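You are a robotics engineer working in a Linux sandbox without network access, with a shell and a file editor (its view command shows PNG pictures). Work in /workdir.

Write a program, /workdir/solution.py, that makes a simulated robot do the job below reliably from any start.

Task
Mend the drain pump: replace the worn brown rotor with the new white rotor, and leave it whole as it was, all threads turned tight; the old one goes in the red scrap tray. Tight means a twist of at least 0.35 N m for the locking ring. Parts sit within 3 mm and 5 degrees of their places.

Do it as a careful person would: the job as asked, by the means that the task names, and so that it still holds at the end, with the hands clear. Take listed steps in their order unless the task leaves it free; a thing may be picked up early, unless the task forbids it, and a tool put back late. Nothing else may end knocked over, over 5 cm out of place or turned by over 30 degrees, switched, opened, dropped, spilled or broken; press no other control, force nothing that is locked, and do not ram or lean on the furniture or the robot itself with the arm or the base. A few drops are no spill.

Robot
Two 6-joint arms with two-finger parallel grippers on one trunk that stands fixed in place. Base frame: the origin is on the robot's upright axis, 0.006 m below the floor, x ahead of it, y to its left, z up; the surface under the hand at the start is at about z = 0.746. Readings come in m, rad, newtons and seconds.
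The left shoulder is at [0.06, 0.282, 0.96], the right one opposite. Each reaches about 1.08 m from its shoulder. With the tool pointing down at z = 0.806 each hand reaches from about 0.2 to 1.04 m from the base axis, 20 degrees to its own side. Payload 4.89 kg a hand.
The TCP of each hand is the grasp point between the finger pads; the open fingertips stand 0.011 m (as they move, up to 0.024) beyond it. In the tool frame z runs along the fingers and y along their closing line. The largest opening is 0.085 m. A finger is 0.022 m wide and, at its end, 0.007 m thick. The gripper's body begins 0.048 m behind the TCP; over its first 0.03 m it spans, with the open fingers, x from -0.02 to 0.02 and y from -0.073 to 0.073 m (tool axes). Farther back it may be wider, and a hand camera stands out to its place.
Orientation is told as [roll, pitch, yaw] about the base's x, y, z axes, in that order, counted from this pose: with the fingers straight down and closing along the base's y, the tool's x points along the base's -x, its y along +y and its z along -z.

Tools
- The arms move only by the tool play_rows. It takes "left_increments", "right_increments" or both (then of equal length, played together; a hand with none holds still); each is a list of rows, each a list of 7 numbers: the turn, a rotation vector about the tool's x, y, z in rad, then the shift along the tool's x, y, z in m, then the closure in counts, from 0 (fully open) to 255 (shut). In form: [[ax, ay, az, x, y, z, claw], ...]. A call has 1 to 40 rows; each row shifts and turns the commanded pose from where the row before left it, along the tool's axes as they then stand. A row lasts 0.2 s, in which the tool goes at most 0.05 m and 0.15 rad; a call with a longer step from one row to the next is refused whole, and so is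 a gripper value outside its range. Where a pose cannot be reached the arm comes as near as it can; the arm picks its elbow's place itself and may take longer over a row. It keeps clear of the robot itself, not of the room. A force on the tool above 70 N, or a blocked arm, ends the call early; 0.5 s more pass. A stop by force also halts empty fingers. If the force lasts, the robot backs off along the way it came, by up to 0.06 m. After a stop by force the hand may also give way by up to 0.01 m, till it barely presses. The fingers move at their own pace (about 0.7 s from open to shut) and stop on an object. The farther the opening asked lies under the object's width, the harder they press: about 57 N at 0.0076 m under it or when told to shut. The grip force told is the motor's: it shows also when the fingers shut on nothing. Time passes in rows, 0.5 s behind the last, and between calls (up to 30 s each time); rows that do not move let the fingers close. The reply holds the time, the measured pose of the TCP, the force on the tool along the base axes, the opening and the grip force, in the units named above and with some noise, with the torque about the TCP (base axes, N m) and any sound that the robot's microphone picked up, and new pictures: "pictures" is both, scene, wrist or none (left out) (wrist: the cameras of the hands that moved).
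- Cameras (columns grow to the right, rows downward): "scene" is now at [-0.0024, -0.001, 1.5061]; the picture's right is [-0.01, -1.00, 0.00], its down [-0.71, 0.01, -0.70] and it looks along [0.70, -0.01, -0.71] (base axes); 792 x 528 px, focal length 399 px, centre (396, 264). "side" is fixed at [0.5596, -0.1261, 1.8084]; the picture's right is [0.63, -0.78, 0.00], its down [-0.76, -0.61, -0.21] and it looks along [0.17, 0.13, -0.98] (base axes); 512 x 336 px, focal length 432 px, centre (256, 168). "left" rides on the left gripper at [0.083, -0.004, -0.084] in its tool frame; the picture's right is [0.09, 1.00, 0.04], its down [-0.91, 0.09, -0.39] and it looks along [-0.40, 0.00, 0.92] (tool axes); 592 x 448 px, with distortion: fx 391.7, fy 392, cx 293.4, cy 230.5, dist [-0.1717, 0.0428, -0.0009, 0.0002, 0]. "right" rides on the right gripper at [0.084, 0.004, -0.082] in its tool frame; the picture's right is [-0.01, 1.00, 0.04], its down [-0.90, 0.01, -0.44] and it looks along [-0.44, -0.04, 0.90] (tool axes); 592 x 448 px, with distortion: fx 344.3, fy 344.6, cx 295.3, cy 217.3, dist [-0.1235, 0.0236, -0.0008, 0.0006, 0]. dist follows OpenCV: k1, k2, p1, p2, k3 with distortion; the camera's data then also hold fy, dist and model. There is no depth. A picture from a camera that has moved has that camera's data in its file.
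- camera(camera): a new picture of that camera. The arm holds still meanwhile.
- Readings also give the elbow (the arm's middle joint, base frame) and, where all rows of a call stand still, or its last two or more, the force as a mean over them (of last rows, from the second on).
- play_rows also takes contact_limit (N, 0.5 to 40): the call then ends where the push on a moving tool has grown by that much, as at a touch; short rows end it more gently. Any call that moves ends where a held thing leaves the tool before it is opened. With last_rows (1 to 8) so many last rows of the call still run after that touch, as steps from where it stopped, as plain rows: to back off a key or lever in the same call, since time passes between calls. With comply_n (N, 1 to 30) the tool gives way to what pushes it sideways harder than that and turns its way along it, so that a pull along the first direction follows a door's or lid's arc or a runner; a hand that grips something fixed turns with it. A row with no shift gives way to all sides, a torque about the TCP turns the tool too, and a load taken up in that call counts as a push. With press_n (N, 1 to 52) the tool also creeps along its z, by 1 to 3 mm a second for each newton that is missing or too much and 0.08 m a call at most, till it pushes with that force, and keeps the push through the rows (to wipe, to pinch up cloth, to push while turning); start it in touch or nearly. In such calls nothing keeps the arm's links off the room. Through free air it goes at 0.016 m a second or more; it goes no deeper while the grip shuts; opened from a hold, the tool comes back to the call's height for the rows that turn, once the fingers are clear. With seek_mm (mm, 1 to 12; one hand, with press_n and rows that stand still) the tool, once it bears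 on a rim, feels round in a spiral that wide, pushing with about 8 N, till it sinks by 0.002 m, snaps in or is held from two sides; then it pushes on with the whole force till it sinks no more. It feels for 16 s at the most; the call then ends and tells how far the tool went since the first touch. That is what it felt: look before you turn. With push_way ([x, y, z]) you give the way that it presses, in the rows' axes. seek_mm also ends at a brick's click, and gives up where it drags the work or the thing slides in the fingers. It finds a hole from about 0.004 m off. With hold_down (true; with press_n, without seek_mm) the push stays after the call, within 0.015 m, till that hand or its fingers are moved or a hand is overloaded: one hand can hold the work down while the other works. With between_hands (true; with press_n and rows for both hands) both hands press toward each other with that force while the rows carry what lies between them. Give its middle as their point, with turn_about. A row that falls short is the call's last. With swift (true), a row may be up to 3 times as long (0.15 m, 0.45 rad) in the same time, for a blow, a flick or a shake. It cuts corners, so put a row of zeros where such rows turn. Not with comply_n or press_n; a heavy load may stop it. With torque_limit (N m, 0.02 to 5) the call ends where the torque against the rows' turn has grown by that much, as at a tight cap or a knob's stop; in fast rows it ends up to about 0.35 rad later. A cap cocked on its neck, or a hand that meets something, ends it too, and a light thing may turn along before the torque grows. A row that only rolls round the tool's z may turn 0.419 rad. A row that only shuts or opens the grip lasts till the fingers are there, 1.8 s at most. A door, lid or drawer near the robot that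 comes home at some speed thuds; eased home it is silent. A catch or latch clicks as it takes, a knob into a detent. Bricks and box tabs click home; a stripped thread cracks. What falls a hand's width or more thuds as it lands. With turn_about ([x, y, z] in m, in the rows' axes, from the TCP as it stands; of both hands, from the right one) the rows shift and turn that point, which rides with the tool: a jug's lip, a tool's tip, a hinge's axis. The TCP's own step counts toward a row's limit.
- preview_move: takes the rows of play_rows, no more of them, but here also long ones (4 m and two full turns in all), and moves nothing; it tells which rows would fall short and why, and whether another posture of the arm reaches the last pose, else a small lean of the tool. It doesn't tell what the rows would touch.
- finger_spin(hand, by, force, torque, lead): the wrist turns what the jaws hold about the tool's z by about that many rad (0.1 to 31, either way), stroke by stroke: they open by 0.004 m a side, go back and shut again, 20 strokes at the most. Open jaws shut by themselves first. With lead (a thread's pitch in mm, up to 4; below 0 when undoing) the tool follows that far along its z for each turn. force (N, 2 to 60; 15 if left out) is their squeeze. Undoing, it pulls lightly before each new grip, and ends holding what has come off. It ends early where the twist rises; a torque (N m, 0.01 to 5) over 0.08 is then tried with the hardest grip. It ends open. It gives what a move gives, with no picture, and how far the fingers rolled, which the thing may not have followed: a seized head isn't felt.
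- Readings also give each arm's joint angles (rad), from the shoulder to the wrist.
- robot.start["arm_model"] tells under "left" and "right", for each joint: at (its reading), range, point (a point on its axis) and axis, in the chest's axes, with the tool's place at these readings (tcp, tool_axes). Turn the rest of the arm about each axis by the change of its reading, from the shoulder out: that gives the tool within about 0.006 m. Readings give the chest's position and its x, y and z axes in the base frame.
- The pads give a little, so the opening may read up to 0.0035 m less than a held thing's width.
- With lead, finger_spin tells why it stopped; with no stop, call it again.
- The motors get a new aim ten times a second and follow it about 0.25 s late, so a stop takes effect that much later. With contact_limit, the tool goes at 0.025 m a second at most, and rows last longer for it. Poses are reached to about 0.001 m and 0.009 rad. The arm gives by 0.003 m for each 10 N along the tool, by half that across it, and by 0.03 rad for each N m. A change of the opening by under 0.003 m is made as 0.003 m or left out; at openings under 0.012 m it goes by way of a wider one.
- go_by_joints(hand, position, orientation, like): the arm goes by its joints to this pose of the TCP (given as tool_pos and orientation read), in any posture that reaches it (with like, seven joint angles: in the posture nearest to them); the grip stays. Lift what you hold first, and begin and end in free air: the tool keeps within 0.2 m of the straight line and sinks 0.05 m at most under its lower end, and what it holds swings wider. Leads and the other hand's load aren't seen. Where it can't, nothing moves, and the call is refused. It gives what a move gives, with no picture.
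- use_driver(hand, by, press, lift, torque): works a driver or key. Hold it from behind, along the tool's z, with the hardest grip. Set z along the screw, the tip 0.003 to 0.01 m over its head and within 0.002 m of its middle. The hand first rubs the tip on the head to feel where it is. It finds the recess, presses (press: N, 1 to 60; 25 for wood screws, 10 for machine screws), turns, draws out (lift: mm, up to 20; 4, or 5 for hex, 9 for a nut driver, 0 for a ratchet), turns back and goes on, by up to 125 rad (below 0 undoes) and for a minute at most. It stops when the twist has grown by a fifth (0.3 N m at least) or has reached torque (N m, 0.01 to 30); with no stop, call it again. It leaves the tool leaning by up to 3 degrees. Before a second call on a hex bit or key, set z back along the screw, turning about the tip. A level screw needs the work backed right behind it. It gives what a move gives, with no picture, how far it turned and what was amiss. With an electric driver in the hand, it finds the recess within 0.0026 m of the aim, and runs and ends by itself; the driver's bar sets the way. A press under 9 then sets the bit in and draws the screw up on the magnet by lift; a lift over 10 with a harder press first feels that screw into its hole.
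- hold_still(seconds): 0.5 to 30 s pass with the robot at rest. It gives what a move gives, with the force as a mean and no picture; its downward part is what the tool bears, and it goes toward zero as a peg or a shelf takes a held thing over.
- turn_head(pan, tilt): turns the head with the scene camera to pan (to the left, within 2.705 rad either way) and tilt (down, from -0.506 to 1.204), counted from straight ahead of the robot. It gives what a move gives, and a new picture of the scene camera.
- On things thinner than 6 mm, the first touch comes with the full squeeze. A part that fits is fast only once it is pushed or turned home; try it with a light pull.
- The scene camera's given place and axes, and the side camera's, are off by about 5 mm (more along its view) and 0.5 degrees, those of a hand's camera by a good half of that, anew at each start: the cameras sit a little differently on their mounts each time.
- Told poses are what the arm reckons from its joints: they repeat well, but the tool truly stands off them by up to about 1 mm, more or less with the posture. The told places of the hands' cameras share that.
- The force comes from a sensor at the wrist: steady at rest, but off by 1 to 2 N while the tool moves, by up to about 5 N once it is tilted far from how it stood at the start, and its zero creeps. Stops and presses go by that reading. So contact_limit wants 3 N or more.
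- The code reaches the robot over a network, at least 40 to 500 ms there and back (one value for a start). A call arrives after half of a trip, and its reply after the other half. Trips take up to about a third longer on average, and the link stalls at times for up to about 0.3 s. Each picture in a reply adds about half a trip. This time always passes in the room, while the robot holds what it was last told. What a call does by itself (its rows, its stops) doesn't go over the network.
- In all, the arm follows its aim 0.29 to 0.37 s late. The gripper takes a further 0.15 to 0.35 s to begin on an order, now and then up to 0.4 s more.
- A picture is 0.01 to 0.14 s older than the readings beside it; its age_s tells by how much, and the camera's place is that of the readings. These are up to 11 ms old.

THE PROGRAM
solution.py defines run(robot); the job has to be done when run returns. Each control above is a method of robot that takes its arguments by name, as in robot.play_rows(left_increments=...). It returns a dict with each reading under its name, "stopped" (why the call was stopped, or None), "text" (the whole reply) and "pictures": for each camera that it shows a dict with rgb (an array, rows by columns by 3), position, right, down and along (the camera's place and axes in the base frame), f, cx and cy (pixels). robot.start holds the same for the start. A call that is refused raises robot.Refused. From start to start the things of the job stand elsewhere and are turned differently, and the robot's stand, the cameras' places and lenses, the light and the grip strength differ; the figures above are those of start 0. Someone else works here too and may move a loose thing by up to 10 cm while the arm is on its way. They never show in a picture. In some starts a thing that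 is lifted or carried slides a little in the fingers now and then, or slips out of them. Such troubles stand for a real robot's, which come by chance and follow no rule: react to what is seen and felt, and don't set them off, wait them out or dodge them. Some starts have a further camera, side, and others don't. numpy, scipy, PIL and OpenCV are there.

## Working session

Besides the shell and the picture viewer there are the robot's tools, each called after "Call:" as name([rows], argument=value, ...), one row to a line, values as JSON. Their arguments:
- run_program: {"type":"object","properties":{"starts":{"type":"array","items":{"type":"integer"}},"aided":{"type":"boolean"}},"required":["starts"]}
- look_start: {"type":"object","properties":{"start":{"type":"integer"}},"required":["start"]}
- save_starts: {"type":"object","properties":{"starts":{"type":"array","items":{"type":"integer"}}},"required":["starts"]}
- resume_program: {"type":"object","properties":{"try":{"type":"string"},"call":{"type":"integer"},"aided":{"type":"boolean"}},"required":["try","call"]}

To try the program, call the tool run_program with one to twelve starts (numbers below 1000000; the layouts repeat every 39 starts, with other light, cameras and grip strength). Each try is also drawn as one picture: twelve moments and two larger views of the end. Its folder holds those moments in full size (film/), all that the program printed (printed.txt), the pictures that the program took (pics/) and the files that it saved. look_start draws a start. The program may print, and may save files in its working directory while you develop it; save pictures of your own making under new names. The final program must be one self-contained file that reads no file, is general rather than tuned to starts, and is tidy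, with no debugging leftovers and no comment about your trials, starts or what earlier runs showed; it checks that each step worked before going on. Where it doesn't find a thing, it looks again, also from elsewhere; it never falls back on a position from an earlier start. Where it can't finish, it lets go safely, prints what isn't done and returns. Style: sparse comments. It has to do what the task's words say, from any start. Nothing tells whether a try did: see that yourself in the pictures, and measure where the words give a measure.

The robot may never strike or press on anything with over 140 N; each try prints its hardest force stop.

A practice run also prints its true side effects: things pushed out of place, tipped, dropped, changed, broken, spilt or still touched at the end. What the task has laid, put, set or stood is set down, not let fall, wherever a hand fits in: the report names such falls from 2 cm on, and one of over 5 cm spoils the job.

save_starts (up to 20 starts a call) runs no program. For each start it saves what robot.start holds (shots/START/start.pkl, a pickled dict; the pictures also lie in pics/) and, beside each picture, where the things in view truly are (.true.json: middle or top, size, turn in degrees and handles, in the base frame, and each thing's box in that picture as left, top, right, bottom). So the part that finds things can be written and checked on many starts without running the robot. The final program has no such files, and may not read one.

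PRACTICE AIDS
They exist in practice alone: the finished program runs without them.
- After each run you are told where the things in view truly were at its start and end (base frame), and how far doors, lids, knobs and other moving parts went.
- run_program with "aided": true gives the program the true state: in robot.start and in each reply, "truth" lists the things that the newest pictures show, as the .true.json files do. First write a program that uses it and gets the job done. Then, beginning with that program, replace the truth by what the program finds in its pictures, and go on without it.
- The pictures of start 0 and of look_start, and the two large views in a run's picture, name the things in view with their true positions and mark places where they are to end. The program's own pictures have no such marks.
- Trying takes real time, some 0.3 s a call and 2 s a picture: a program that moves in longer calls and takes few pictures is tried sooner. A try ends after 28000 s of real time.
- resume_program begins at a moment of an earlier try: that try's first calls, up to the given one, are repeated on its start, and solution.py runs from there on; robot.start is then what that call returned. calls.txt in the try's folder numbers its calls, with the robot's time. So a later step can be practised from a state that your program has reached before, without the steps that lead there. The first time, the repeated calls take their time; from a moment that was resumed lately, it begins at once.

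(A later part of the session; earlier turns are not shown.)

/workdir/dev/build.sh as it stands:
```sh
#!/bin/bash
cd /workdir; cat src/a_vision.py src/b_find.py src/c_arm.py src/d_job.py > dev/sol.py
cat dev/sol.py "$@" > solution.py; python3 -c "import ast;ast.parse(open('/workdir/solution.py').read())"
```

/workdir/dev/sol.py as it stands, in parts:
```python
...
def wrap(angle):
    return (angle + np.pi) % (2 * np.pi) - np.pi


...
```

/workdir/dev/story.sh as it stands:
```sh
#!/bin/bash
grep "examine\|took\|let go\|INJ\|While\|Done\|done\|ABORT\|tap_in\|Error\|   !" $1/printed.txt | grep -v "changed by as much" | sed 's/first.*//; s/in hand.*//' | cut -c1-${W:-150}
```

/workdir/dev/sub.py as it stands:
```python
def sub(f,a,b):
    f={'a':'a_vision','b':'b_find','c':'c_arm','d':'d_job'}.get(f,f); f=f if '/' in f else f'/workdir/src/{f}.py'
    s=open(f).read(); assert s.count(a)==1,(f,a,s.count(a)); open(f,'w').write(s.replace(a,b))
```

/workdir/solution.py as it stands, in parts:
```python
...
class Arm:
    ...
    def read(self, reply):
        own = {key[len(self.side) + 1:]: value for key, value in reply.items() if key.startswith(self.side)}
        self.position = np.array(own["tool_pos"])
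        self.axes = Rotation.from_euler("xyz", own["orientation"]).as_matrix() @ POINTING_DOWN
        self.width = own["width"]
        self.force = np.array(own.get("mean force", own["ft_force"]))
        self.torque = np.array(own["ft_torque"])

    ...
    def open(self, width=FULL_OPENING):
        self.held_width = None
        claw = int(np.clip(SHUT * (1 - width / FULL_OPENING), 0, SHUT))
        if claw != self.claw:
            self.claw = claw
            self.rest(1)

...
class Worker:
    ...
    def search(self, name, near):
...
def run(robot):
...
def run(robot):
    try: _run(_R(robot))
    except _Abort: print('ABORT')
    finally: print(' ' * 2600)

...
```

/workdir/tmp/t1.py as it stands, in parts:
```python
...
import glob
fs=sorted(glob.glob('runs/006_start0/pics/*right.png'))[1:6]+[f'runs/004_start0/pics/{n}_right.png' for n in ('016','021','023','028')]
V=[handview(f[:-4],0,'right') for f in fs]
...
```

```bash
cd /workdir && dev/story.sh runs/040_start22 | cut -c1-150
```

```text
[ 287.0 c6 v3] examine old rotor mid [ 0.8398 -0.0728  0.7742] tilt 76.0  ERR [-0.2  0.2  0.2] truetilt 76 yaw -40.0 best 0.51 of 1 
While trying to put the worn rotor in the scrap tray: the fingers met something on the way to the old rotor.
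[ 326.7 c23 v8] examine old rotor mid [ 0.8399 -0.0727  0.7741] tilt 75.9  ERR [-0.1  0.3  0.1] truetilt 76 yaw -40.0 best 0.49 of 1 
[ 349.0 c34 v11] took old rotor slant 80 tilt 15 roll 2.59 w 0.0132 0.0133 
[ 366.3 c41 v13] let go old rotor [ 0.659  -0.0876  0.7541] F [0.2 0.8 1.7]
[ 382.3 c50 v16] examine old rotor mid [ 0.6311 -0.0915  0.7622] tilt 75.0  ERR [0.1 0.5 0.2] truetilt 76 yaw 117.0 best 0.66 of 3 
[ 394.0 c57 v18] took old rotor slant 40 tilt 35 roll 0.07 w 0.0132 0.0133 
[ 415.0 c69 v23] let go old rotor [ 0.7829 -0.0236  0.7603] F [0.3 0.  0.2]
[ 432.2 c78 v26] examine old rotor mid [ 0.7831 -0.0233  0.7898] tilt 0.0  ERR [ 0.1  0.7 -0.2] truetilt 0 yaw 88.0 best 0.62 of 2 
[ 450.4 c86 v30] examine new rotor mid [ 0.8705 -0.3589  0.7859] tilt 0.0  ERR [ 0.5  0.1 -0.1] truetilt 0 yaw -168.0 best 0.83 of 2 
[ 459.8 c92 v32] took new rotor slant 0 tilt 0 roll -0.09 w 0.0132 0.0133 
[ 480.7 c101 v34] tap_in True -5.7 calls 2
[ 480.7 c101 v34] let go new rotor [ 0.8375 -0.1585  0.7866] F [0.08 0.35 1.46]
[ 492.8 c108 v36] examine new rotor mid [ 0.8368 -0.1578  0.8149] tilt 0.0  ERR [-0.2  0.2 -0.1] truetilt 0 yaw -168.0 best 0.83 of 2 
[ 501.5 c112 v38] examine cover mid [ 0.9826 -0.1582  0.7766] tilt 107.8  ERR [-0.4  0.8  0.6] truetilt 107 yaw -126.0 best 0.81 of 1 
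[ 524.0 c122 v41] took cover slant 108 tilt 14 roll -2.62 w 0.044 0.0475 
[ 545.4 c130 v43] let go cover [ 0.6539 -0.0894  0.7659] F [-0.4  1.  -0.2]
[ 558.1 c137 v45] examine cover mid [ 0.6329 -0.0996  0.7647] tilt 107.3  ERR [-0.1  0.4 -0.3] truetilt 107 yaw 106.0 best 0.73 of 1 
[ 573.0 c146 v48] took cover slant 72 tilt 35 roll -0.06 w 0.0232 0.0247 
[ 588.9 c153 v50] let go cover [ 0.7383 -0.3557  0.7591] F [ 1.5  1.9 -1.4]
[ 605.0 c160 v52] examine cover mid [ 0.7329 -0.3622  0.7686] tilt 0.0  ERR [-0.1  0.8  0.6] truetilt 0 yaw 156.0 best 0.89 of 4 
[ 616.0 c167 v54] took cover slant 0 tilt 0 roll -0.11 w 0.0241 0.0247 
[ 635.2 c176 v56] tap_in True -4.1 calls 2
[ 635.2 c176 v56] let go cover [ 0.8367 -0.1584  0.8256] F [-0.61  0.75  1.95]
[ 647.5 c183 v58] examine cover mid [ 0.8367 -0.1578  0.8465] tilt 0.0  ERR [-0.3  0.2 -0.5] truetilt 0 yaw 156.0 best 0.83 of 2 
[ 656.4 c187 v60] examine ring mid [ 0.6948 -0.2262  0.755 ] tilt 0.0  ERR [-0.2  0.8  0. ] truetilt 0 yaw 113.0 best 0.82 of 2 
While trying to screw the locking ring tight: the ring is no longer where it was.
[ 666.5 c193 v63] examine cover mid [ 0.8367 -0.1579  0.8463] tilt 0.0  ERR [-0.3  0.1 -0.7] truetilt 0 yaw 156.0 best 0.82 of 2 
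[ 684.9 c201 v67] examine ring mid [ 0.6691 -0.1301  0.755 ] tilt 0.0  ERR [ 0.1  0.9 -0. ] truetilt 0 yaw 113.0 best 0.82 of 17 
[ 695.8 c208 v69] took ring slant 0 tilt 0 roll -0.02 w 0.0549 0.0551 
[ 715.6 c217 v71] tap_in True -2.9 calls 2
[ 715.6 c217 v71] let go ring [ 0.8363 -0.1578  0.8285] F [-0.39  0.32  1.22]
[ 728.1 c224 v73] examine ring mid [ 0.8365 -0.1582  0.8363] tilt 0.0  ERR [ 0.5 -0.2  0.3] truetilt 0 yaw 113.0 best 0.77 of 2 
[ 742.5 c230 v75] took ring slant 0 tilt 0 roll -2.8 w 0.0543 0.0551 
[ 802.9 c247 v75]    ! stopped in row 11 (right hand): the torque grew by the amount asked
[ 830.0 c270 v75] let go ring [ 0.8373 -0.1582  0.823 ] F [ 1.29 -0.66  5.  ]
[ 842.6 c277 v77] examine ring mid [ 0.8372 -0.158   0.831 ] tilt 0.0  ERR [ 0.2  0.  -1. ] truetilt 0 yaw -87.0 best 0.75 of 2 
[ 853.6 c283 v80] examine old rotor mid [ 0.7837 -0.0232  0.7896] tilt 0.0  ERR [-0.3 -0.2 -0.4] truetilt 0 yaw 87.0 best 0.63 of 2 
Done
```

```bash
cd /workdir && python3 -c "
import cv2
im=cv2.imread('start0/pics/000_scene.png'); print(im.shape)
cv2.imwrite('tmp/a.png',cv2.resize(im[90:330,200:560],None,fx=4,fy=4,interpolation=cv2.INTER_CUBIC))"
```

```text
(528, 792, 3)
```

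View /workdir/tmp/a.png

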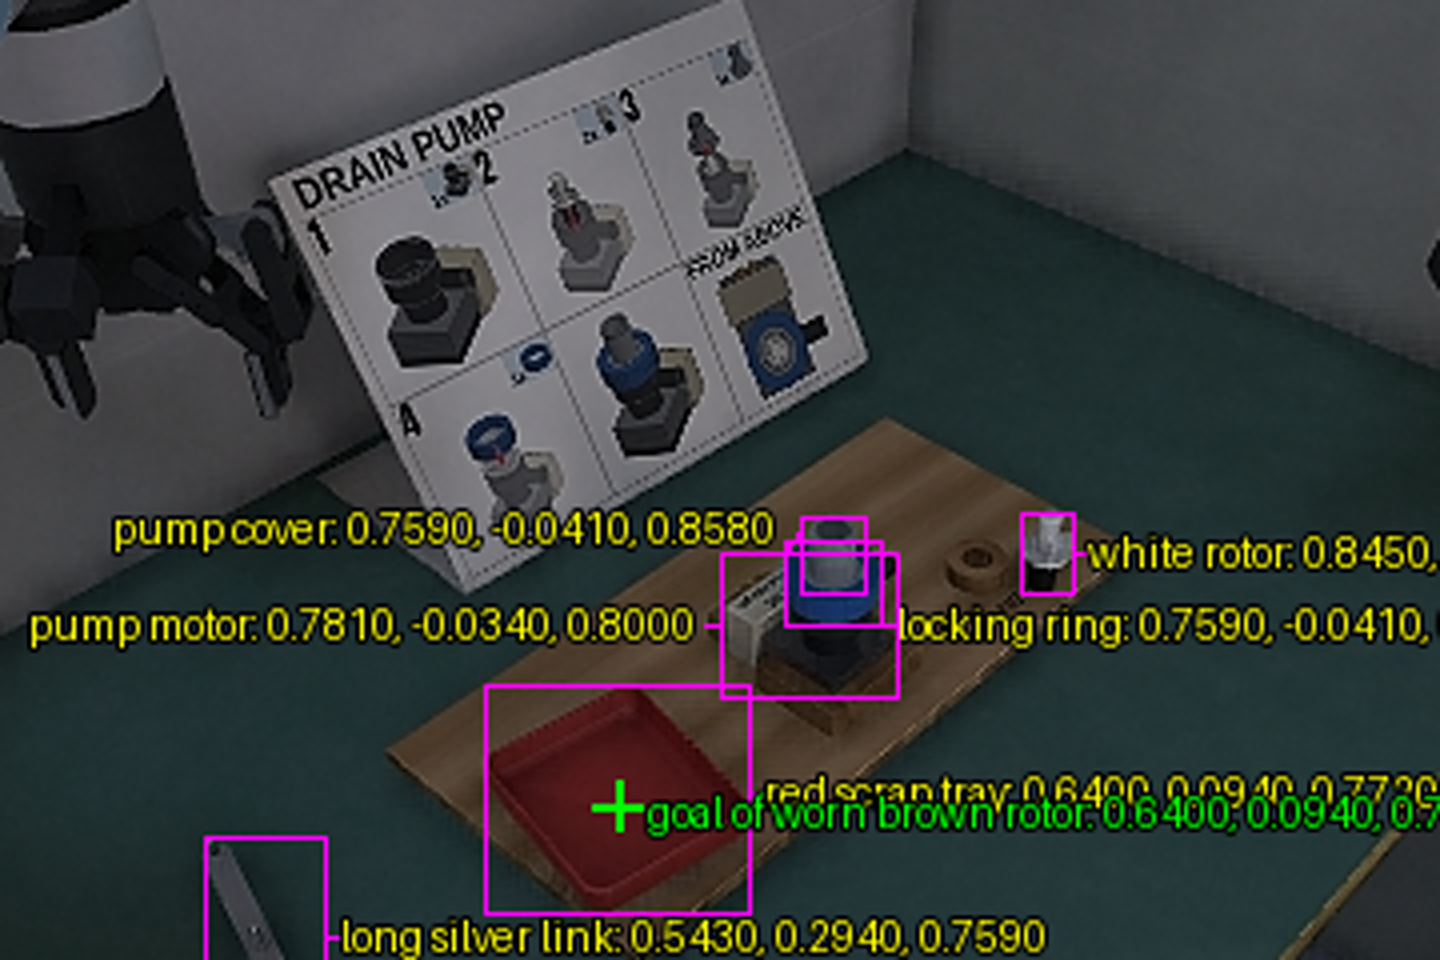

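```bash
cd /workdir && dev/build.sh && python3 - <<'E'
import ast,re
src=open('solution.py').read(); t=ast.parse(src)
defs=[n.name for n in ast.walk(t) if isinstance(n,(ast.FunctionDef,ast.ClassDef))]
defs+=[x.id for n in t.body if isinstance(n,ast.Assign) for tg in n.targets for x in ast.walk(tg) if isinstance(x,ast.Name)]
defs+=[(a.asname or a.name) for n in t.body if isinstance(n,(ast.Import,ast.ImportFrom)) for a in n.names]
used={n.id for n in ast.walk(t) if isinstance(n,ast.Name) and isinstance(n.ctx,ast.Load)}|{n.attr for n in ast.walk(t) if isinstance(n,ast.Attribute) and isinstance(n.ctx,ast.Load)}
print('unused defs',[d for d in defs if d not in used and d not in('run','__init__')])
print('unused attrs',{n.attr for n in ast.walk(t) if isinstance(n,ast.Attribute) and isinstance(n.ctx,ast.Store)}-used)
for f in ast.walk(t):
    if isinstance(f,ast.FunctionDef):
        st={n.id for n in ast.walk(f) if isinstance(n,ast.Name) and isinstance(n.ctx,ast.Store)}|{a.arg for a in f.args.args}
        ld={n.id for n in ast.walk(f) if isinstance(n,ast.Name) and isinstance(n.ctx,ast.Load)}
        if st-ld-{'_','self'}: print(f.name,st-ld-{'_','self'})
L=src.split('\n'); print(len(L),'lines; long:',[i+1 for i,l in enumerate(L) if len(l)>120])
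print([ (i+1,l.strip()) for i,l in enumerate(L) if re.search(r'truth|pickle|[^.]open\(|print\(|imwrite',l)])
print(*[l.strip() for l in L if '#' in l],sep='\n')
E
```

```text
unused defs ['wrap']
unused attrs set()
1607 lines; long: []
[(844, 'def open(self, width=FULL_OPENING):'), (1554, 'print(f"While trying to {title}: {hitch}.")'), (1592, 'print("Not done: the pump was not found, so nothing was changed.")'), (1604, 'print("Not done: " + "; ".join(title for title, _ in steps[index:]) + ".")'), (1606, 'print(f"Done: the new rotor is in, the ring is tight ({repair.twist:.2f} N m), the worn rotor is in the tray.")')]
# Shapes as stacked tubes (inner radius, outer radius, bottom, top). These and the lengths
# below are in the kit's own unit, about a millimetre, which is measured on the spot.
# Heights count from the foot of the seated cover.
# Spans along the board, across it and upward.
# Grips from the top and from the foot: the part's width there, and how far the fingers may go.
# From roomy to cramped grasps: a cost, the fingers' spare opening and the hand's clearance, in metres.
# How high over its seat a part is clear of the pump, becomes a close fit, and may be let go.
# Tilts from which a part that is let go rocks back onto its foot.
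# The push that keeps the loose work board from turning with the ring.
# Shares of an outline that the pictures have to bear out.
# Each mark is a point on an edge and the way to its lighter side.
```

```bash
cd /workdir/dev && cat > e5.py <<'E'
from sub import sub
sub('a','''def wrap(angle):
    return (angle + np.pi) % (2 * np.pi) - np.pi


''','')
sub('a','''# From roomy to cramped grasps: a cost, the fingers' spare opening and the hand's clearance, in metres.
LEEWAYS = (0, 0.024, 0.001), (0.5, 0.012, 0.0), (3, 0.008, -0.002), (7, 0.008, -0.005), (11, 0.008, -0.008)
''','')
sub('a','''# Tilts from which a part that is let go rocks back onto its foot.
RIGHTS_ITSELF = {"cover": (0.3, 0.5)}
PITCH, THREAD_LENGTH = 0.002, 6.0
TWIST_NEEDED, TWIST_AIM = 0.35, 0.7
# The push that keeps the loose work board from turning with the ring.
HOLD_DOWN = 22
# Shares of an outline that the pictures have to bear out.
CLEAR_MATCH, FAIR_MATCH = 0.5, 0.35
LEAST_MATCH = {"ring": 0.47, "cover": 0.51, "new rotor": 0.45, "old rotor": 0.35}
''','''THREAD_LENGTH = 6.0
''')
sub('a','''TRAY_SIZE = np.array([0.114, 0.134, 0.028])
''','''TRAY_SIZE = np.array([0.114, 0.134, 0.028])
PITCH = 0.002
TWIST_NEEDED, TWIST_AIM = 0.35, 0.7
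# The push that keeps the loose work board from turning with the ring.
HOLD_DOWN = 22
# Shares of an outline that the pictures have to bear out.
CLEAR_MATCH, FAIR_MATCH = 0.5, 0.35
LEAST_MATCH = {"ring": 0.47, "cover": 0.51, "new rotor": 0.45, "old rotor": 0.35}
# From roomy to cramped grasps: a cost, the fingers' spare opening and the hand's clearance.
LEEWAYS = (0, 0.024, 0.001), (0.5, 0.012, 0.0), (3, 0.008, -0.002), (7, 0.008, -0.005), (11, 0.008, -0.008)
# Tilts from which a part that is let go rocks back onto its foot.
RIGHTS_ITSELF = {"cover": (0.3, 0.5)}
''')
E
./py e5.py && ./build.sh && cd .. && sed -n 1,62p solution.py && md5sum solution.py dev/sol.py
```

```text
"""Replace the rotor of the drain pump.

One arm does the job. Ring, cover and rotors are bodies of revolution; they are found by
fitting their outlines to the hand camera's pictures, and they are seated by touch.
"""
from contextlib import suppress
from dataclasses import dataclass, replace
from itertools import islice
from operator import itemgetter

import cv2
import numpy as np
from scipy.spatial.transform import Rotation

UP = np.array([0.0, 0.0, 1.0])
POINTING_DOWN = np.diag([-1.0, 1.0, -1.0])
FULL_OPENING = 0.085
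SHUT = 255
ROUGH_TABLE_HEIGHT = 0.746
TRAY_SIZE = np.array([0.114, 0.134, 0.028])
PITCH = 0.002
TWIST_NEEDED, TWIST_AIM = 0.35, 0.7
# The push that keeps the loose work board from turning with the ring.
HOLD_DOWN = 22
# Shares of an outline that the pictures have to bear out.
CLEAR_MATCH, FAIR_MATCH = 0.5, 0.35
LEAST_MATCH = {"ring": 0.47, "cover": 0.51, "new rotor": 0.45, "old rotor": 0.35}
# From roomy to cramped grasps: a cost, the fingers' spare opening and the hand's clearance.
LEEWAYS = (0, 0.024, 0.001), (0.5, 0.012, 0.0), (3, 0.008, -0.002), (7, 0.008, -0.005), (11, 0.008, -0.008)
# Tilts from which a part that is let go rocks back onto its foot.
RIGHTS_ITSELF = {"cover": (0.3, 0.5)}

# Shapes as stacked tubes (inner radius, outer radius, bottom, top). These and the lengths
# below are in the kit's own unit, about a millimetre, which is measured on the spot.
SHAPES = {
    "ring": np.array([[25.6, 29.15, 0, 11], [19, 29.15, 11, 17.15]]),
    "cover": np.array([[17, 20, 0, 6.1], [10.3, 25, 6.1, 8.9], [10.3, 18.4, 8.9, 14.3],
                       [10.3, 13.65, 14.3, 44.5]]),
    "new rotor": np.array([[0, 9.25, 0, 28.4], [0, 16.8, 28.4, 30.8], [0, 5, 30.8, 42], [0, 7, 42, 57]]),
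    "housing": np.array([[10.5, 17.6, -41, -18.4], [10.5, 25.1, -18.4, -13], [20.4, 25.1, -13, 6.1]]),
}
SHAPES["old rotor"] = SHAPES["new rotor"]
# Heights count from the foot of the seated cover.
SEATS = {"housing": 0.0, "ring": -2.0, "cover": 0.0, "old rotor": -39.2, "new rotor": -39.2}
BOARD_TOP, TABLE_TOP = -70.8, -83.0
# Spans along the board, across it and upward.
FIXTURES = {
    "board": ((-233, 233), (-71, 152), (-100, BOARD_TOP)),
    "cradle": ((-46, 46), (-42, 80), (-100, -49)),
    "coil": ((-29, 29), (28, 67), (-100, -34)),
    "outlet": ((0, 54), (-9, 9), (-25, -5)),
    "holder": ((124, 168), (-26, 18), (-100, -51)),
}
# Grips from the top and from the foot: the part's width there, and how far the fingers may go.
GRIPS = {"ring": ((58, 2.5), (58, 14.7)), "cover": ((26, 20), (50, 16)),
         "old rotor": ((14, 46.5), (19, 22)), "new rotor": ((14, 46.5), (19, 22))}
# How high over its seat a part is clear of the pump, becomes a close fit, and may be let go.
ENTRIES = {"ring": (59, 13, 8), "cover": (31, 7, 4.2), "new rotor": (59, 29, 4)}
THREAD_LENGTH = 6.0


def unit(v):
5d8a06d8ec0ff039269e16a0410c5d6f  solution.py
5d8a06d8ec0ff039269e16a0410c5d6f  dev/sol.py
```

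Call:
run_program(starts=[3900,3901,3902,3903,3904,3905,3906,3907,3908,3909,3910,3911], aided=false)

```text
start 3900: the program ran to its end; ended at 618 s after 302 calls; force stops 0; side effects: none; picture: runs/041_start3900/film.png
truly, at the start (base frame, m): white rotor middle [0.845, -0.194, 0.791], turned 3.0 degrees; pump cover middle [0.759, -0.041, 0.858], turned -44.0 degrees; locking ring middle [0.759, -0.041, 0.842], turned -44.0 degrees; red scrap tray top [0.64, 0.094, 0.763], turned 127.0 degrees; red scrap tray middle [0.64, 0.094, 0.772], turned 127.0 degrees; long silver link middle [0.543, 0.294, 0.759], turned -148.0 degrees; pump motor middle [0.781, -0.034, 0.8], turned -44.0 degrees
truly, at the end (base frame, m): white rotor middle [0.76, -0.04, 0.823], turned 3.0 degrees; pump cover middle [0.76, -0.04, 0.858], turned -45.0 degrees; locking ring middle [0.759, -0.041, 0.842], turned 154.0 degrees; worn brown rotor middle [0.638, 0.094, 0.794], turned -47.0 degrees; red scrap tray top [0.64, 0.094, 0.763], turned 126.0 degrees; pump motor middle [0.781, -0.034, 0.8], turned -44.0 degrees; pump work board middle [0.789, -0.01, 0.764], turned -44.0 degrees; red scrap tray middle [0.64, 0.094, 0.772], turned 126.0 degrees; long silver link middle [0.543, 0.294, 0.759], turned -148.0 degrees
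While trying to screw the locking ring tight: the fingers met something on the way to the ring.
Done: the new rotor is in, the ring is tight (0.84 N m), the worn rotor is in the tray.

start 3901: the program ran to its end; ended at 572 s after 290 calls; force stops 0; side effects: none; picture: runs/041_start3901/film.png
truly, at the start (base frame, m): white rotor middle [0.907, -0.215, 0.771], turned 59.0 degrees; pump cover middle [0.849, -0.019, 0.846], turned -49.0 degrees; locking ring middle [0.849, -0.019, 0.83], turned -49.0 degrees; red scrap tray top [0.762, 0.123, 0.758], turned 130.0 degrees; red scrap tray middle [0.762, 0.123, 0.766], turned 130.0 degrees; long silver link middle [0.69, 0.329, 0.755], turned -127.0 degrees
truly, at the end (base frame, m): white rotor middle [0.85, -0.018, 0.813], turned 59.0 degrees; pump cover middle [0.85, -0.018, 0.846], turned -52.0 degrees; locking ring middle [0.85, -0.018, 0.83], turned -18.0 degrees; worn brown rotor middle [0.763, 0.119, 0.787], turned -49.0 degrees; red scrap tray top [0.763, 0.123, 0.758], turned 130.0 degrees; pump motor middle [0.871, -0.014, 0.792], turned -50.0 degrees; pump work board middle [0.88, 0.008, 0.758], turned -49.0 degrees; red scrap tray middle [0.763, 0.123, 0.766], turned 130.0 degrees; brown carton back bottom flap middle [0.63, -0.114, 0.603], turned to 0.0 degrees (shut 90.0, open 0.0)
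truly, parts that move: brown carton back bottom flap turns from 90 (shut) to 0 (open) degrees: 0 at the start, 0 to 0 on the way, 0 at the end
Done: the new rotor is in, the ring is tight (0.78 N m), the worn rotor is in the tray.

start 3902: the program ran to its end; ended at 901 s after 437 calls; force stops 0; side effects: none; picture: runs/041_start3902/film.png
truly, at the start (base frame, m): white rotor middle [0.909, -0.195, 0.783], turned 157.0 degrees; pump cover middle [0.81, -0.025, 0.843], turned -52.0 degrees; locking ring middle [0.81, -0.025, 0.828], turned -52.0 degrees; red scrap tray top [0.746, 0.112, 0.76], turned -71.0 degrees; red scrap tray middle [0.746, 0.112, 0.77], turned -71.0 degrees; long silver link middle [0.614, 0.452, 0.756], turned -121.0 degrees; pump motor middle [0.83, -0.021, 0.792], turned -52.0 degrees; pump work board middle [0.84, -0.001, 0.76], turned -52.0 degrees
truly, at the end (base frame, m): white rotor middle [0.81, -0.024, 0.812], turned 170.0 degrees; pump cover middle [0.81, -0.025, 0.843], turned -53.0 degrees; locking ring middle [0.81, -0.024, 0.828], turned 113.0 degrees; worn brown rotor middle [0.747, 0.111, 0.788], turned -51.0 degrees; red scrap tray top [0.747, 0.113, 0.76], turned -71.0 degrees; pump motor middle [0.83, -0.021, 0.792], turned -53.0 degrees; pump work board middle [0.84, -0.001, 0.76], turned -52.0 degrees; red scrap tray middle [0.747, 0.113, 0.77], turned -71.0 degrees; long silver link middle [0.614, 0.452, 0.756], turned -121.0 degrees
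While trying to put in the new rotor: the new rotor cannot be put in place as it is held.
While trying to put in the new rotor: the new rotor is no longer where it was.
While trying to put in the new rotor: the new rotor cannot be put in place as it is held.
While trying to put in the new rotor: the new rotor cannot be put in place as it is held.
Done: the new rotor is in, the ring is tight (0.79 N m), the worn rotor is in the tray.

start 3903: the program ran to its end; ended at 621 s after 293 calls; force stops 0; side effects: none; picture: runs/041_start3903/film.png
truly, at the start (base frame, m): white rotor middle [0.905, -0.15, 0.775], turned -173.0 degrees; pump cover middle [0.796, -0.021, 0.84], turned -41.0 degrees; locking ring middle [0.796, -0.021, 0.825], turned -173.0 degrees; worn brown rotor middle [0.796, -0.021, 0.806], turned -41.0 degrees; red scrap tray top [0.678, 0.081, 0.749], turned -40.0 degrees; red scrap tray middle [0.678, 0.081, 0.758], turned -40.0 degrees; long silver link middle [0.571, 0.31, 0.745], turned -88.0 degrees; pump motor middle [0.817, -0.014, 0.784], turned -41.0 degrees; pump work board middle [0.823, 0.01, 0.749], turned -41.0 degrees
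truly, at the end (base frame, m): white rotor middle [0.797, -0.021, 0.806], turned -175.0 degrees; pump cover middle [0.797, -0.02, 0.839], turned -47.0 degrees; locking ring middle [0.797, -0.021, 0.824], turned -21.0 degrees; worn brown rotor middle [0.679, 0.082, 0.779], turned -40.0 degrees; red scrap tray top [0.679, 0.082, 0.749], turned -40.0 degrees; pump motor middle [0.818, -0.013, 0.784], turned -42.0 degrees; pump work board middle [0.824, 0.01, 0.749], turned -41.0 degrees; red scrap tray middle [0.679, 0.082, 0.758], turned -40.0 degrees; long silver link middle [0.571, 0.31, 0.745], turned -88.0 degrees
Done: the new rotor is in, the ring is tight (0.75 N m), the worn rotor is in the tray.

start 3904: the program ran to its end; ended at 621 s after 356 calls; force stops 0; side effects: none; picture: runs/041_start3904/film.png
truly, at the start (base frame, m): white rotor middle [0.907, -0.257, 0.789], turned 156.0 degrees; pump cover middle [0.824, -0.107, 0.855], turned -47.0 degrees; locking ring middle [0.824, -0.107, 0.841], turned -139.0 degrees; red scrap tray top [0.732, 0.05, 0.763], turned -39.0 degrees; long silver link middle [0.587, 0.228, 0.758], turned -173.0 degrees; red scrap tray middle [0.732, 0.05, 0.773], turned -39.0 degrees
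truly, at the end (base frame, m): white rotor middle [0.824, -0.107, 0.821], turned 155.0 degrees; pump cover middle [0.825, -0.107, 0.855], turned -52.0 degrees; locking ring middle [0.824, -0.107, 0.839], turned 175.0 degrees; worn brown rotor middle [0.734, 0.055, 0.793], turned -48.0 degrees; red scrap tray top [0.733, 0.05, 0.763], turned -39.0 degrees; pump motor middle [0.846, -0.102, 0.799], turned -48.0 degrees; pump work board middle [0.855, -0.079, 0.763], turned -48.0 degrees; red scrap tray middle [0.733, 0.05, 0.773], turned -39.0 degrees
Done: the new rotor is in, the ring is tight (0.60 N m), the worn rotor is in the tray.

start 3905: the program ran to its end; ended at 626 s after 294 calls; force stops 0; side effects: none; picture: runs/041_start3905/film.png
truly, at the start (base frame, m): white rotor middle [0.818, -0.277, 0.776], turned 17.0 degrees; pump cover middle [0.771, -0.126, 0.844], turned -50.0 degrees; locking ring middle [0.771, -0.126, 0.827], turned -50.0 degrees; worn brown rotor middle [0.771, -0.126, 0.808], turned -50.0 degrees; red scrap tray top [0.676, 0.028, 0.749], turned 123.0 degrees; red scrap tray middle [0.676, 0.028, 0.759], turned 123.0 degrees; long silver link middle [0.567, 0.322, 0.745], turned -150.0 degrees; pump motor middle [0.793, -0.121, 0.786], turned -50.0 degrees; pump work board middle [0.803, -0.098, 0.749], turned -50.0 degrees
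truly, at the end (base frame, m): white rotor middle [0.771, -0.126, 0.808], turned 16.0 degrees; pump cover middle [0.771, -0.127, 0.844], turned -57.0 degrees; locking ring middle [0.771, -0.126, 0.827], turned 177.0 degrees; worn brown rotor middle [0.678, 0.023, 0.781], turned -50.0 degrees; red scrap tray top [0.677, 0.028, 0.749], turned 123.0 degrees; pump motor middle [0.794, -0.122, 0.786], turned -51.0 degrees; pump work board middle [0.804, -0.098, 0.749], turned -50.0 degrees; red scrap tray middle [0.677, 0.028, 0.759], turned 123.0 degrees; long silver link middle [0.567, 0.322, 0.745], turned -150.0 degrees
Done: the new rotor is in, the ring is tight (0.76 N m), the worn rotor is in the tray.

start 3906: the program ran to its end; ended at 575 s after 288 calls; force stops 0; side effects: none; picture: runs/041_start3906/film.png
truly, at the start (base frame, m): white rotor middle [0.857, -0.11, 0.777], turned 92.0 degrees; pump cover middle [0.814, 0.043, 0.845], turned -47.0 degrees; locking ring middle [0.814, 0.043, 0.829], turned 80.0 degrees; red scrap tray top [0.697, 0.17, 0.75], turned 132.0 degrees; long silver link middle [0.59, 0.476, 0.745], turned -124.0 degrees; red scrap tray middle [0.697, 0.17, 0.759], turned 132.0 degrees
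truly, at the end (base frame, m): white rotor middle [0.815, 0.042, 0.809], turned 91.0 degrees; pump cover middle [0.815, 0.043, 0.844], turned -50.0 degrees; locking ring middle [0.814, 0.043, 0.828], turned 25.0 degrees; worn brown rotor middle [0.696, 0.172, 0.781], turned -49.0 degrees; red scrap tray top [0.697, 0.169, 0.75], turned 132.0 degrees; pump motor middle [0.837, 0.048, 0.786], turned -47.0 degrees; pump work board middle [0.846, 0.072, 0.75], turned -47.0 degrees; red scrap tray middle [0.697, 0.169, 0.759], turned 132.0 degrees
Done: the new rotor is in, the ring is tight (0.81 N m), the worn rotor is in the tray.

start 3907: the program ran to its end; ended at 586 s after 314 calls; force stops 0; side effects: none; picture: runs/041_start3907/film.png
truly, at the start (base frame, m): white rotor middle [0.906, -0.059, 0.786], turned -166.0 degrees; pump cover middle [0.779, 0.031, 0.848], turned -39.0 degrees; locking ring middle [0.779, 0.031, 0.833], turned 7.0 degrees; worn brown rotor middle [0.779, 0.031, 0.815], turned -39.0 degrees; red scrap tray top [0.667, 0.158, 0.762], turned 149.0 degrees; long silver link middle [0.564, 0.419, 0.757], turned -105.0 degrees; red scrap tray middle [0.667, 0.158, 0.771], turned 149.0 degrees; pump motor middle [0.798, 0.039, 0.795], turned -39.0 degrees; pump work board middle [0.803, 0.061, 0.762], turned -39.0 degrees
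truly, at the end (base frame, m): white rotor middle [0.78, 0.031, 0.815], turned -171.0 degrees; pump cover middle [0.78, 0.031, 0.848], turned -40.0 degrees; locking ring middle [0.78, 0.031, 0.832], turned -107.0 degrees; worn brown rotor middle [0.672, 0.16, 0.79], turned -37.0 degrees; red scrap tray top [0.668, 0.159, 0.762], turned 149.0 degrees; pump motor middle [0.799, 0.039, 0.795], turned -40.0 degrees; pump work board middle [0.804, 0.061, 0.762], turned -39.0 degrees; red scrap tray middle [0.668, 0.159, 0.771], turned 149.0 degrees; long silver link middle [0.564, 0.419, 0.757], turned -105.0 degrees
Done: the new rotor is in, the ring is tight (0.78 N m), the worn rotor is in the tray.

start 3908: the program ran to its end; ended at 514 s after 276 calls; force stops 0; side effects: none; picture: runs/041_start3908/film.png
truly, at the start (base frame, m): white rotor middle [0.887, -0.251, 0.783], turned 134.0 degrees; pump cover middle [0.803, -0.14, 0.848], turned -48.0 degrees; locking ring middle [0.803, -0.14, 0.832], turned 23.0 degrees; red scrap tray top [0.713, 0.005, 0.757], turned -56.0 degrees; red scrap tray middle [0.713, 0.005, 0.767], turned -56.0 degrees; long silver link middle [0.653, 0.254, 0.753], turned 162.0 degrees; pump motor middle [0.824, -0.135, 0.792], turned -48.0 degrees
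truly, at the end (base frame, m): white rotor middle [0.803, -0.14, 0.814], turned 137.0 degrees; pump cover middle [0.803, -0.14, 0.848], turned -52.0 degrees; locking ring middle [0.803, -0.14, 0.832], turned 163.0 degrees; worn brown rotor middle [0.719, 0.007, 0.787], turned -48.0 degrees; red scrap tray top [0.713, 0.005, 0.757], turned -56.0 degrees; pump motor middle [0.825, -0.135, 0.792], turned -49.0 degrees; pump work board middle [0.834, -0.113, 0.757], turned -48.0 degrees; red scrap tray middle [0.713, 0.005, 0.767], turned -56.0 degrees
Done: the new rotor is in, the ring is tight (0.73 N m), the worn rotor is in the tray.

start 3909: the program ran to its end; ended at 619 s after 298 calls; force stops 0; side effects: none; picture: runs/041_start3909/film.png
truly, at the start (base frame, m): white rotor middle [0.789, -0.172, 0.762], turned 5.0 degrees; pump cover middle [0.775, -0.012, 0.839], turned -44.0 degrees; locking ring middle [0.775, -0.012, 0.823], turned -44.0 degrees; worn brown rotor middle [0.775, -0.012, 0.805], turned -44.0 degrees; red scrap tray top [0.688, 0.127, 0.749], turned 131.0 degrees; long silver link middle [0.521, 0.399, 0.746], turned 179.0 degrees; red scrap tray middle [0.688, 0.127, 0.759], turned 131.0 degrees; drain pump leaflet middle [0.968, 0.23, 0.866], turned -35.0 degrees
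truly, at the end (base frame, m): white rotor middle [0.775, -0.013, 0.805], turned 3.0 degrees; pump cover middle [0.775, -0.012, 0.839], turned -47.0 degrees; locking ring middle [0.775, -0.012, 0.823], turned 33.0 degrees; worn brown rotor middle [0.691, 0.125, 0.779], turned -44.0 degrees; red scrap tray top [0.688, 0.126, 0.749], turned 131.0 degrees; pump motor middle [0.796, -0.006, 0.784], turned -45.0 degrees; pump work board middle [0.804, 0.017, 0.749], turned -44.0 degrees; red scrap tray middle [0.688, 0.126, 0.759], turned 131.0 degrees; long silver link middle [0.521, 0.399, 0.746], turned 179.0 degrees
While trying to put back the cover: the cover is no longer where it was.
Done: the new rotor is in, the ring is tight (0.75 N m), the worn rotor is in the tray.

start 3910: the program ran to its end; ended at 555 s after 287 calls; force stops 0; side effects: none; picture: runs/041_start3910/film.png
truly, at the start (base frame, m): white rotor middle [0.738, -0.285, 0.776], turned -155.0 degrees; pump cover middle [0.729, -0.12, 0.835], turned -67.0 degrees; locking ring middle [0.729, -0.12, 0.821], turned 43.0 degrees; red scrap tray top [0.682, 0.011, 0.752], turned -64.0 degrees; long silver link middle [0.55, 0.249, 0.749], turned -97.0 degrees; red scrap tray middle [0.682, 0.011, 0.761], turned -64.0 degrees; pump motor middle [0.75, -0.122, 0.784], turned -67.0 degrees; pump work board middle [0.764, -0.105, 0.752], turned -67.0 degrees
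truly, at the end (base frame, m): white rotor middle [0.73, -0.119, 0.804], turned -157.0 degrees; pump cover middle [0.73, -0.119, 0.835], turned -65.0 degrees; locking ring middle [0.73, -0.12, 0.821], turned 146.0 degrees; worn brown rotor middle [0.662, 0.009, 0.767], turned -77.0 degrees; red scrap tray top [0.683, 0.011, 0.752], turned -64.0 degrees; pump motor middle [0.75, -0.122, 0.784], turned -68.0 degrees; pump work board middle [0.765, -0.105, 0.752], turned -67.0 degrees; red scrap tray middle [0.683, 0.011, 0.761], turned -64.0 degrees; long silver link middle [0.55, 0.249, 0.749], turned -97.0 degrees
Done: the new rotor is in, the ring is tight (0.80 N m), the worn rotor is in the tray.

start 3911: the program ran to its end; ended at 552 s after 283 calls; force stops 0; side effects: none; picture: runs/041_start3911/film.png
truly, at the start (base frame, m): white rotor middle [0.958, -0.16, 0.775], turned -58.0 degrees; pump cover middle [0.833, -0.088, 0.84], turned -46.0 degrees; locking ring middle [0.833, -0.088, 0.824], turned -46.0 degrees; worn brown rotor middle [0.833, -0.088, 0.806], turned -46.0 degrees; red scrap tray top [0.735, 0.053, 0.749], turned 148.0 degrees; long silver link middle [0.59, 0.319, 0.745], turned -155.0 degrees; red scrap tray middle [0.735, 0.053, 0.758], turned 148.0 degrees
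truly, at the end (base frame, m): white rotor middle [0.834, -0.087, 0.806], turned -60.0 degrees; pump cover middle [0.834, -0.087, 0.84], turned -48.0 degrees; locking ring middle [0.834, -0.087, 0.824], turned 180.0 degrees; worn brown rotor middle [0.734, 0.05, 0.779], turned -47.0 degrees; red scrap tray top [0.736, 0.053, 0.749], turned 148.0 degrees; pump motor middle [0.855, -0.082, 0.784], turned -47.0 degrees; pump work board middle [0.864, -0.059, 0.749], turned -46.0 degrees; red scrap tray middle [0.736, 0.053, 0.758], turned 148.0 degrees; long silver link middle [0.59, 0.319, 0.745], turned -155.0 degrees
Done: the new rotor is in, the ring is tight (0.78 N m), the worn rotor is in the tray.
```

View /workdir/runs/041_start3910/film.png

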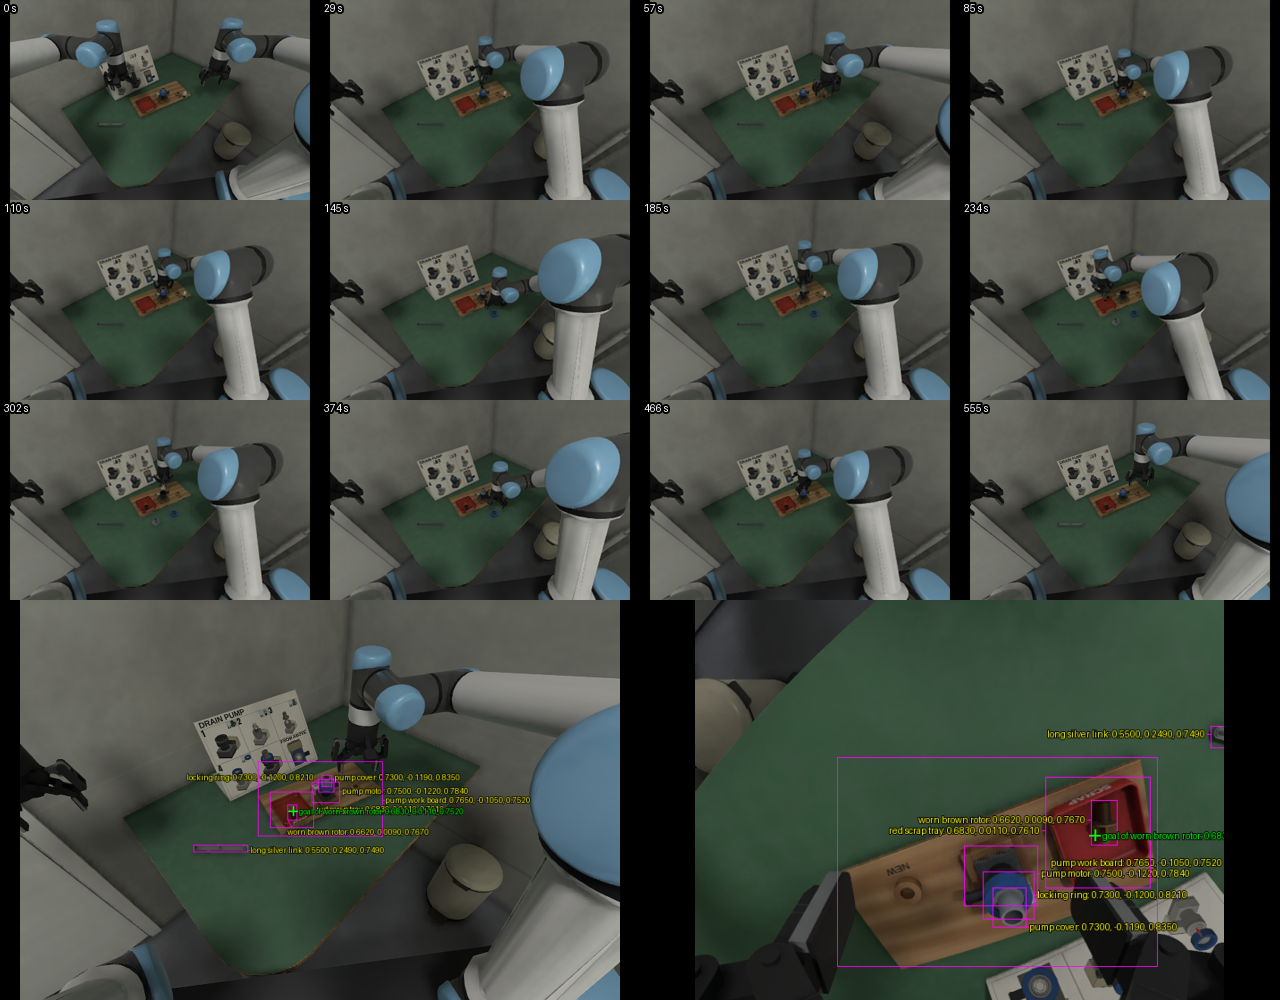

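```bash
cd /workdir && cp solution.py tmp/solution_041.py && ls runs/041_start3902/pics | grep png | tr '\n' ' ' | sed 's/_right.png//g; s/_left.png/L/g'; echo; ls runs/041_start3910/pics | grep png | tr '\n' ' ' | sed 's/_right.png//g'
```

```text
000L 000 000_scene.png 000_side.png 004 007 009 012 015 017 021 023 026 028 031 033 036 040 045 079 082 093 095 098 100 102 105 109 113 115 124 127 129 131 133 136 139 143 145 147 148 150 158 161 164 166 168 170 173 175 180 183 186 189 191 193 201 203 207 209 211 213 215 218 220 222 224 226 230 233 235 238 241 243 250 252 256 258 260 264 267 270 273 275 277 284 286 289 291 293 297 301 303 319 321 323 325 327 330 334 336 346 348 351 353 355 358 361 363 375 377 379 381 478 480 482 484 486 
000_left.png 000 000_scene.png 000_side.png 004 007 009 012 014 017 020 022 025 027 030 032 035 039 041 079 082 093 095 098 100 102 105 110 114 116 125 128 130 132 134 137 140 143 146 148 149 151 159 162 164 167 169 171 173 176 180 183 185 198 200 202 204 206 210 213 215 226 228 231 233 235 238 241 244 255 258 260 262 320 322 324 327 329 
```

```bash
cd /workdir && cat > dev/pics.py <<'E'
import sys,cv2,glob,numpy as np
ims=[]
for a in sys.argv[1:]:
    if 'start' in a: run=a; continue
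    im=cv2.imread(glob.glob(f'/workdir/runs/{run}/pics/{int(a):03d}_*.png')[0]); im=cv2.resize((im*min(2,110/im.mean())).clip(0,255).astype(np.uint8),(444,336))
    cv2.putText(im,run[-4:]+':'+a,(5,20),0,0.6,(0,255,255),2); ims.append(im)
while len(ims)%4: ims.append(ims[0]*0)
cv2.imwrite('/workdir/tmp/a.png',np.vstack([np.hstack(ims[i:i+4]) for i in range(0,len(ims),4)]))
E
python3 dev/pics.py 041_start3910 146 148 151 159 041_start3902 183 186 189 193 201 207 233 235; md5sum solution.py tmp/solution_041.py
```

```text
5d8a06d8ec0ff039269e16a0410c5d6f  solution.py
5d8a06d8ec0ff039269e16a0410c5d6f  tmp/solution_041.py
```

View /workdir/tmp/a.png

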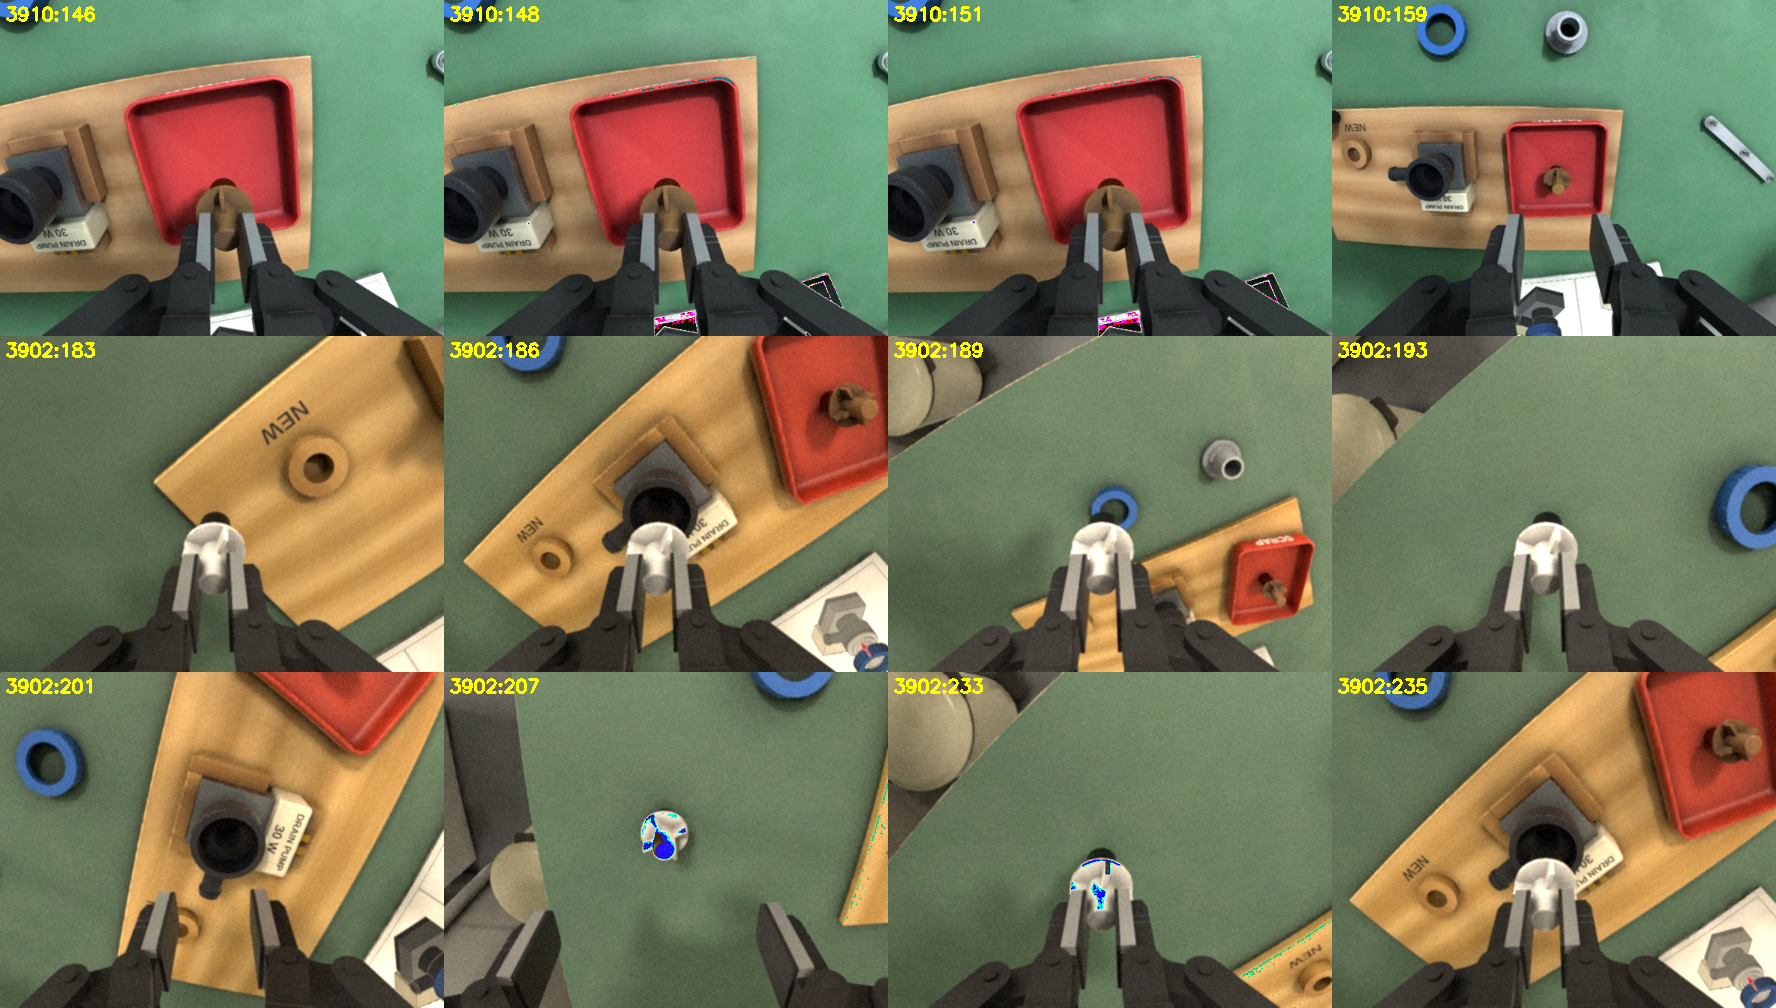

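```bash
cd /workdir && sed -i 's/min(2,110/min(2.0,110/' dev/pics.py && python3 dev/pics.py 041_start3910 164 169 185 200 215 228 244 255 258 260 320 324; dev/build.sh dev/debug.py
```

```text
(no output)
```

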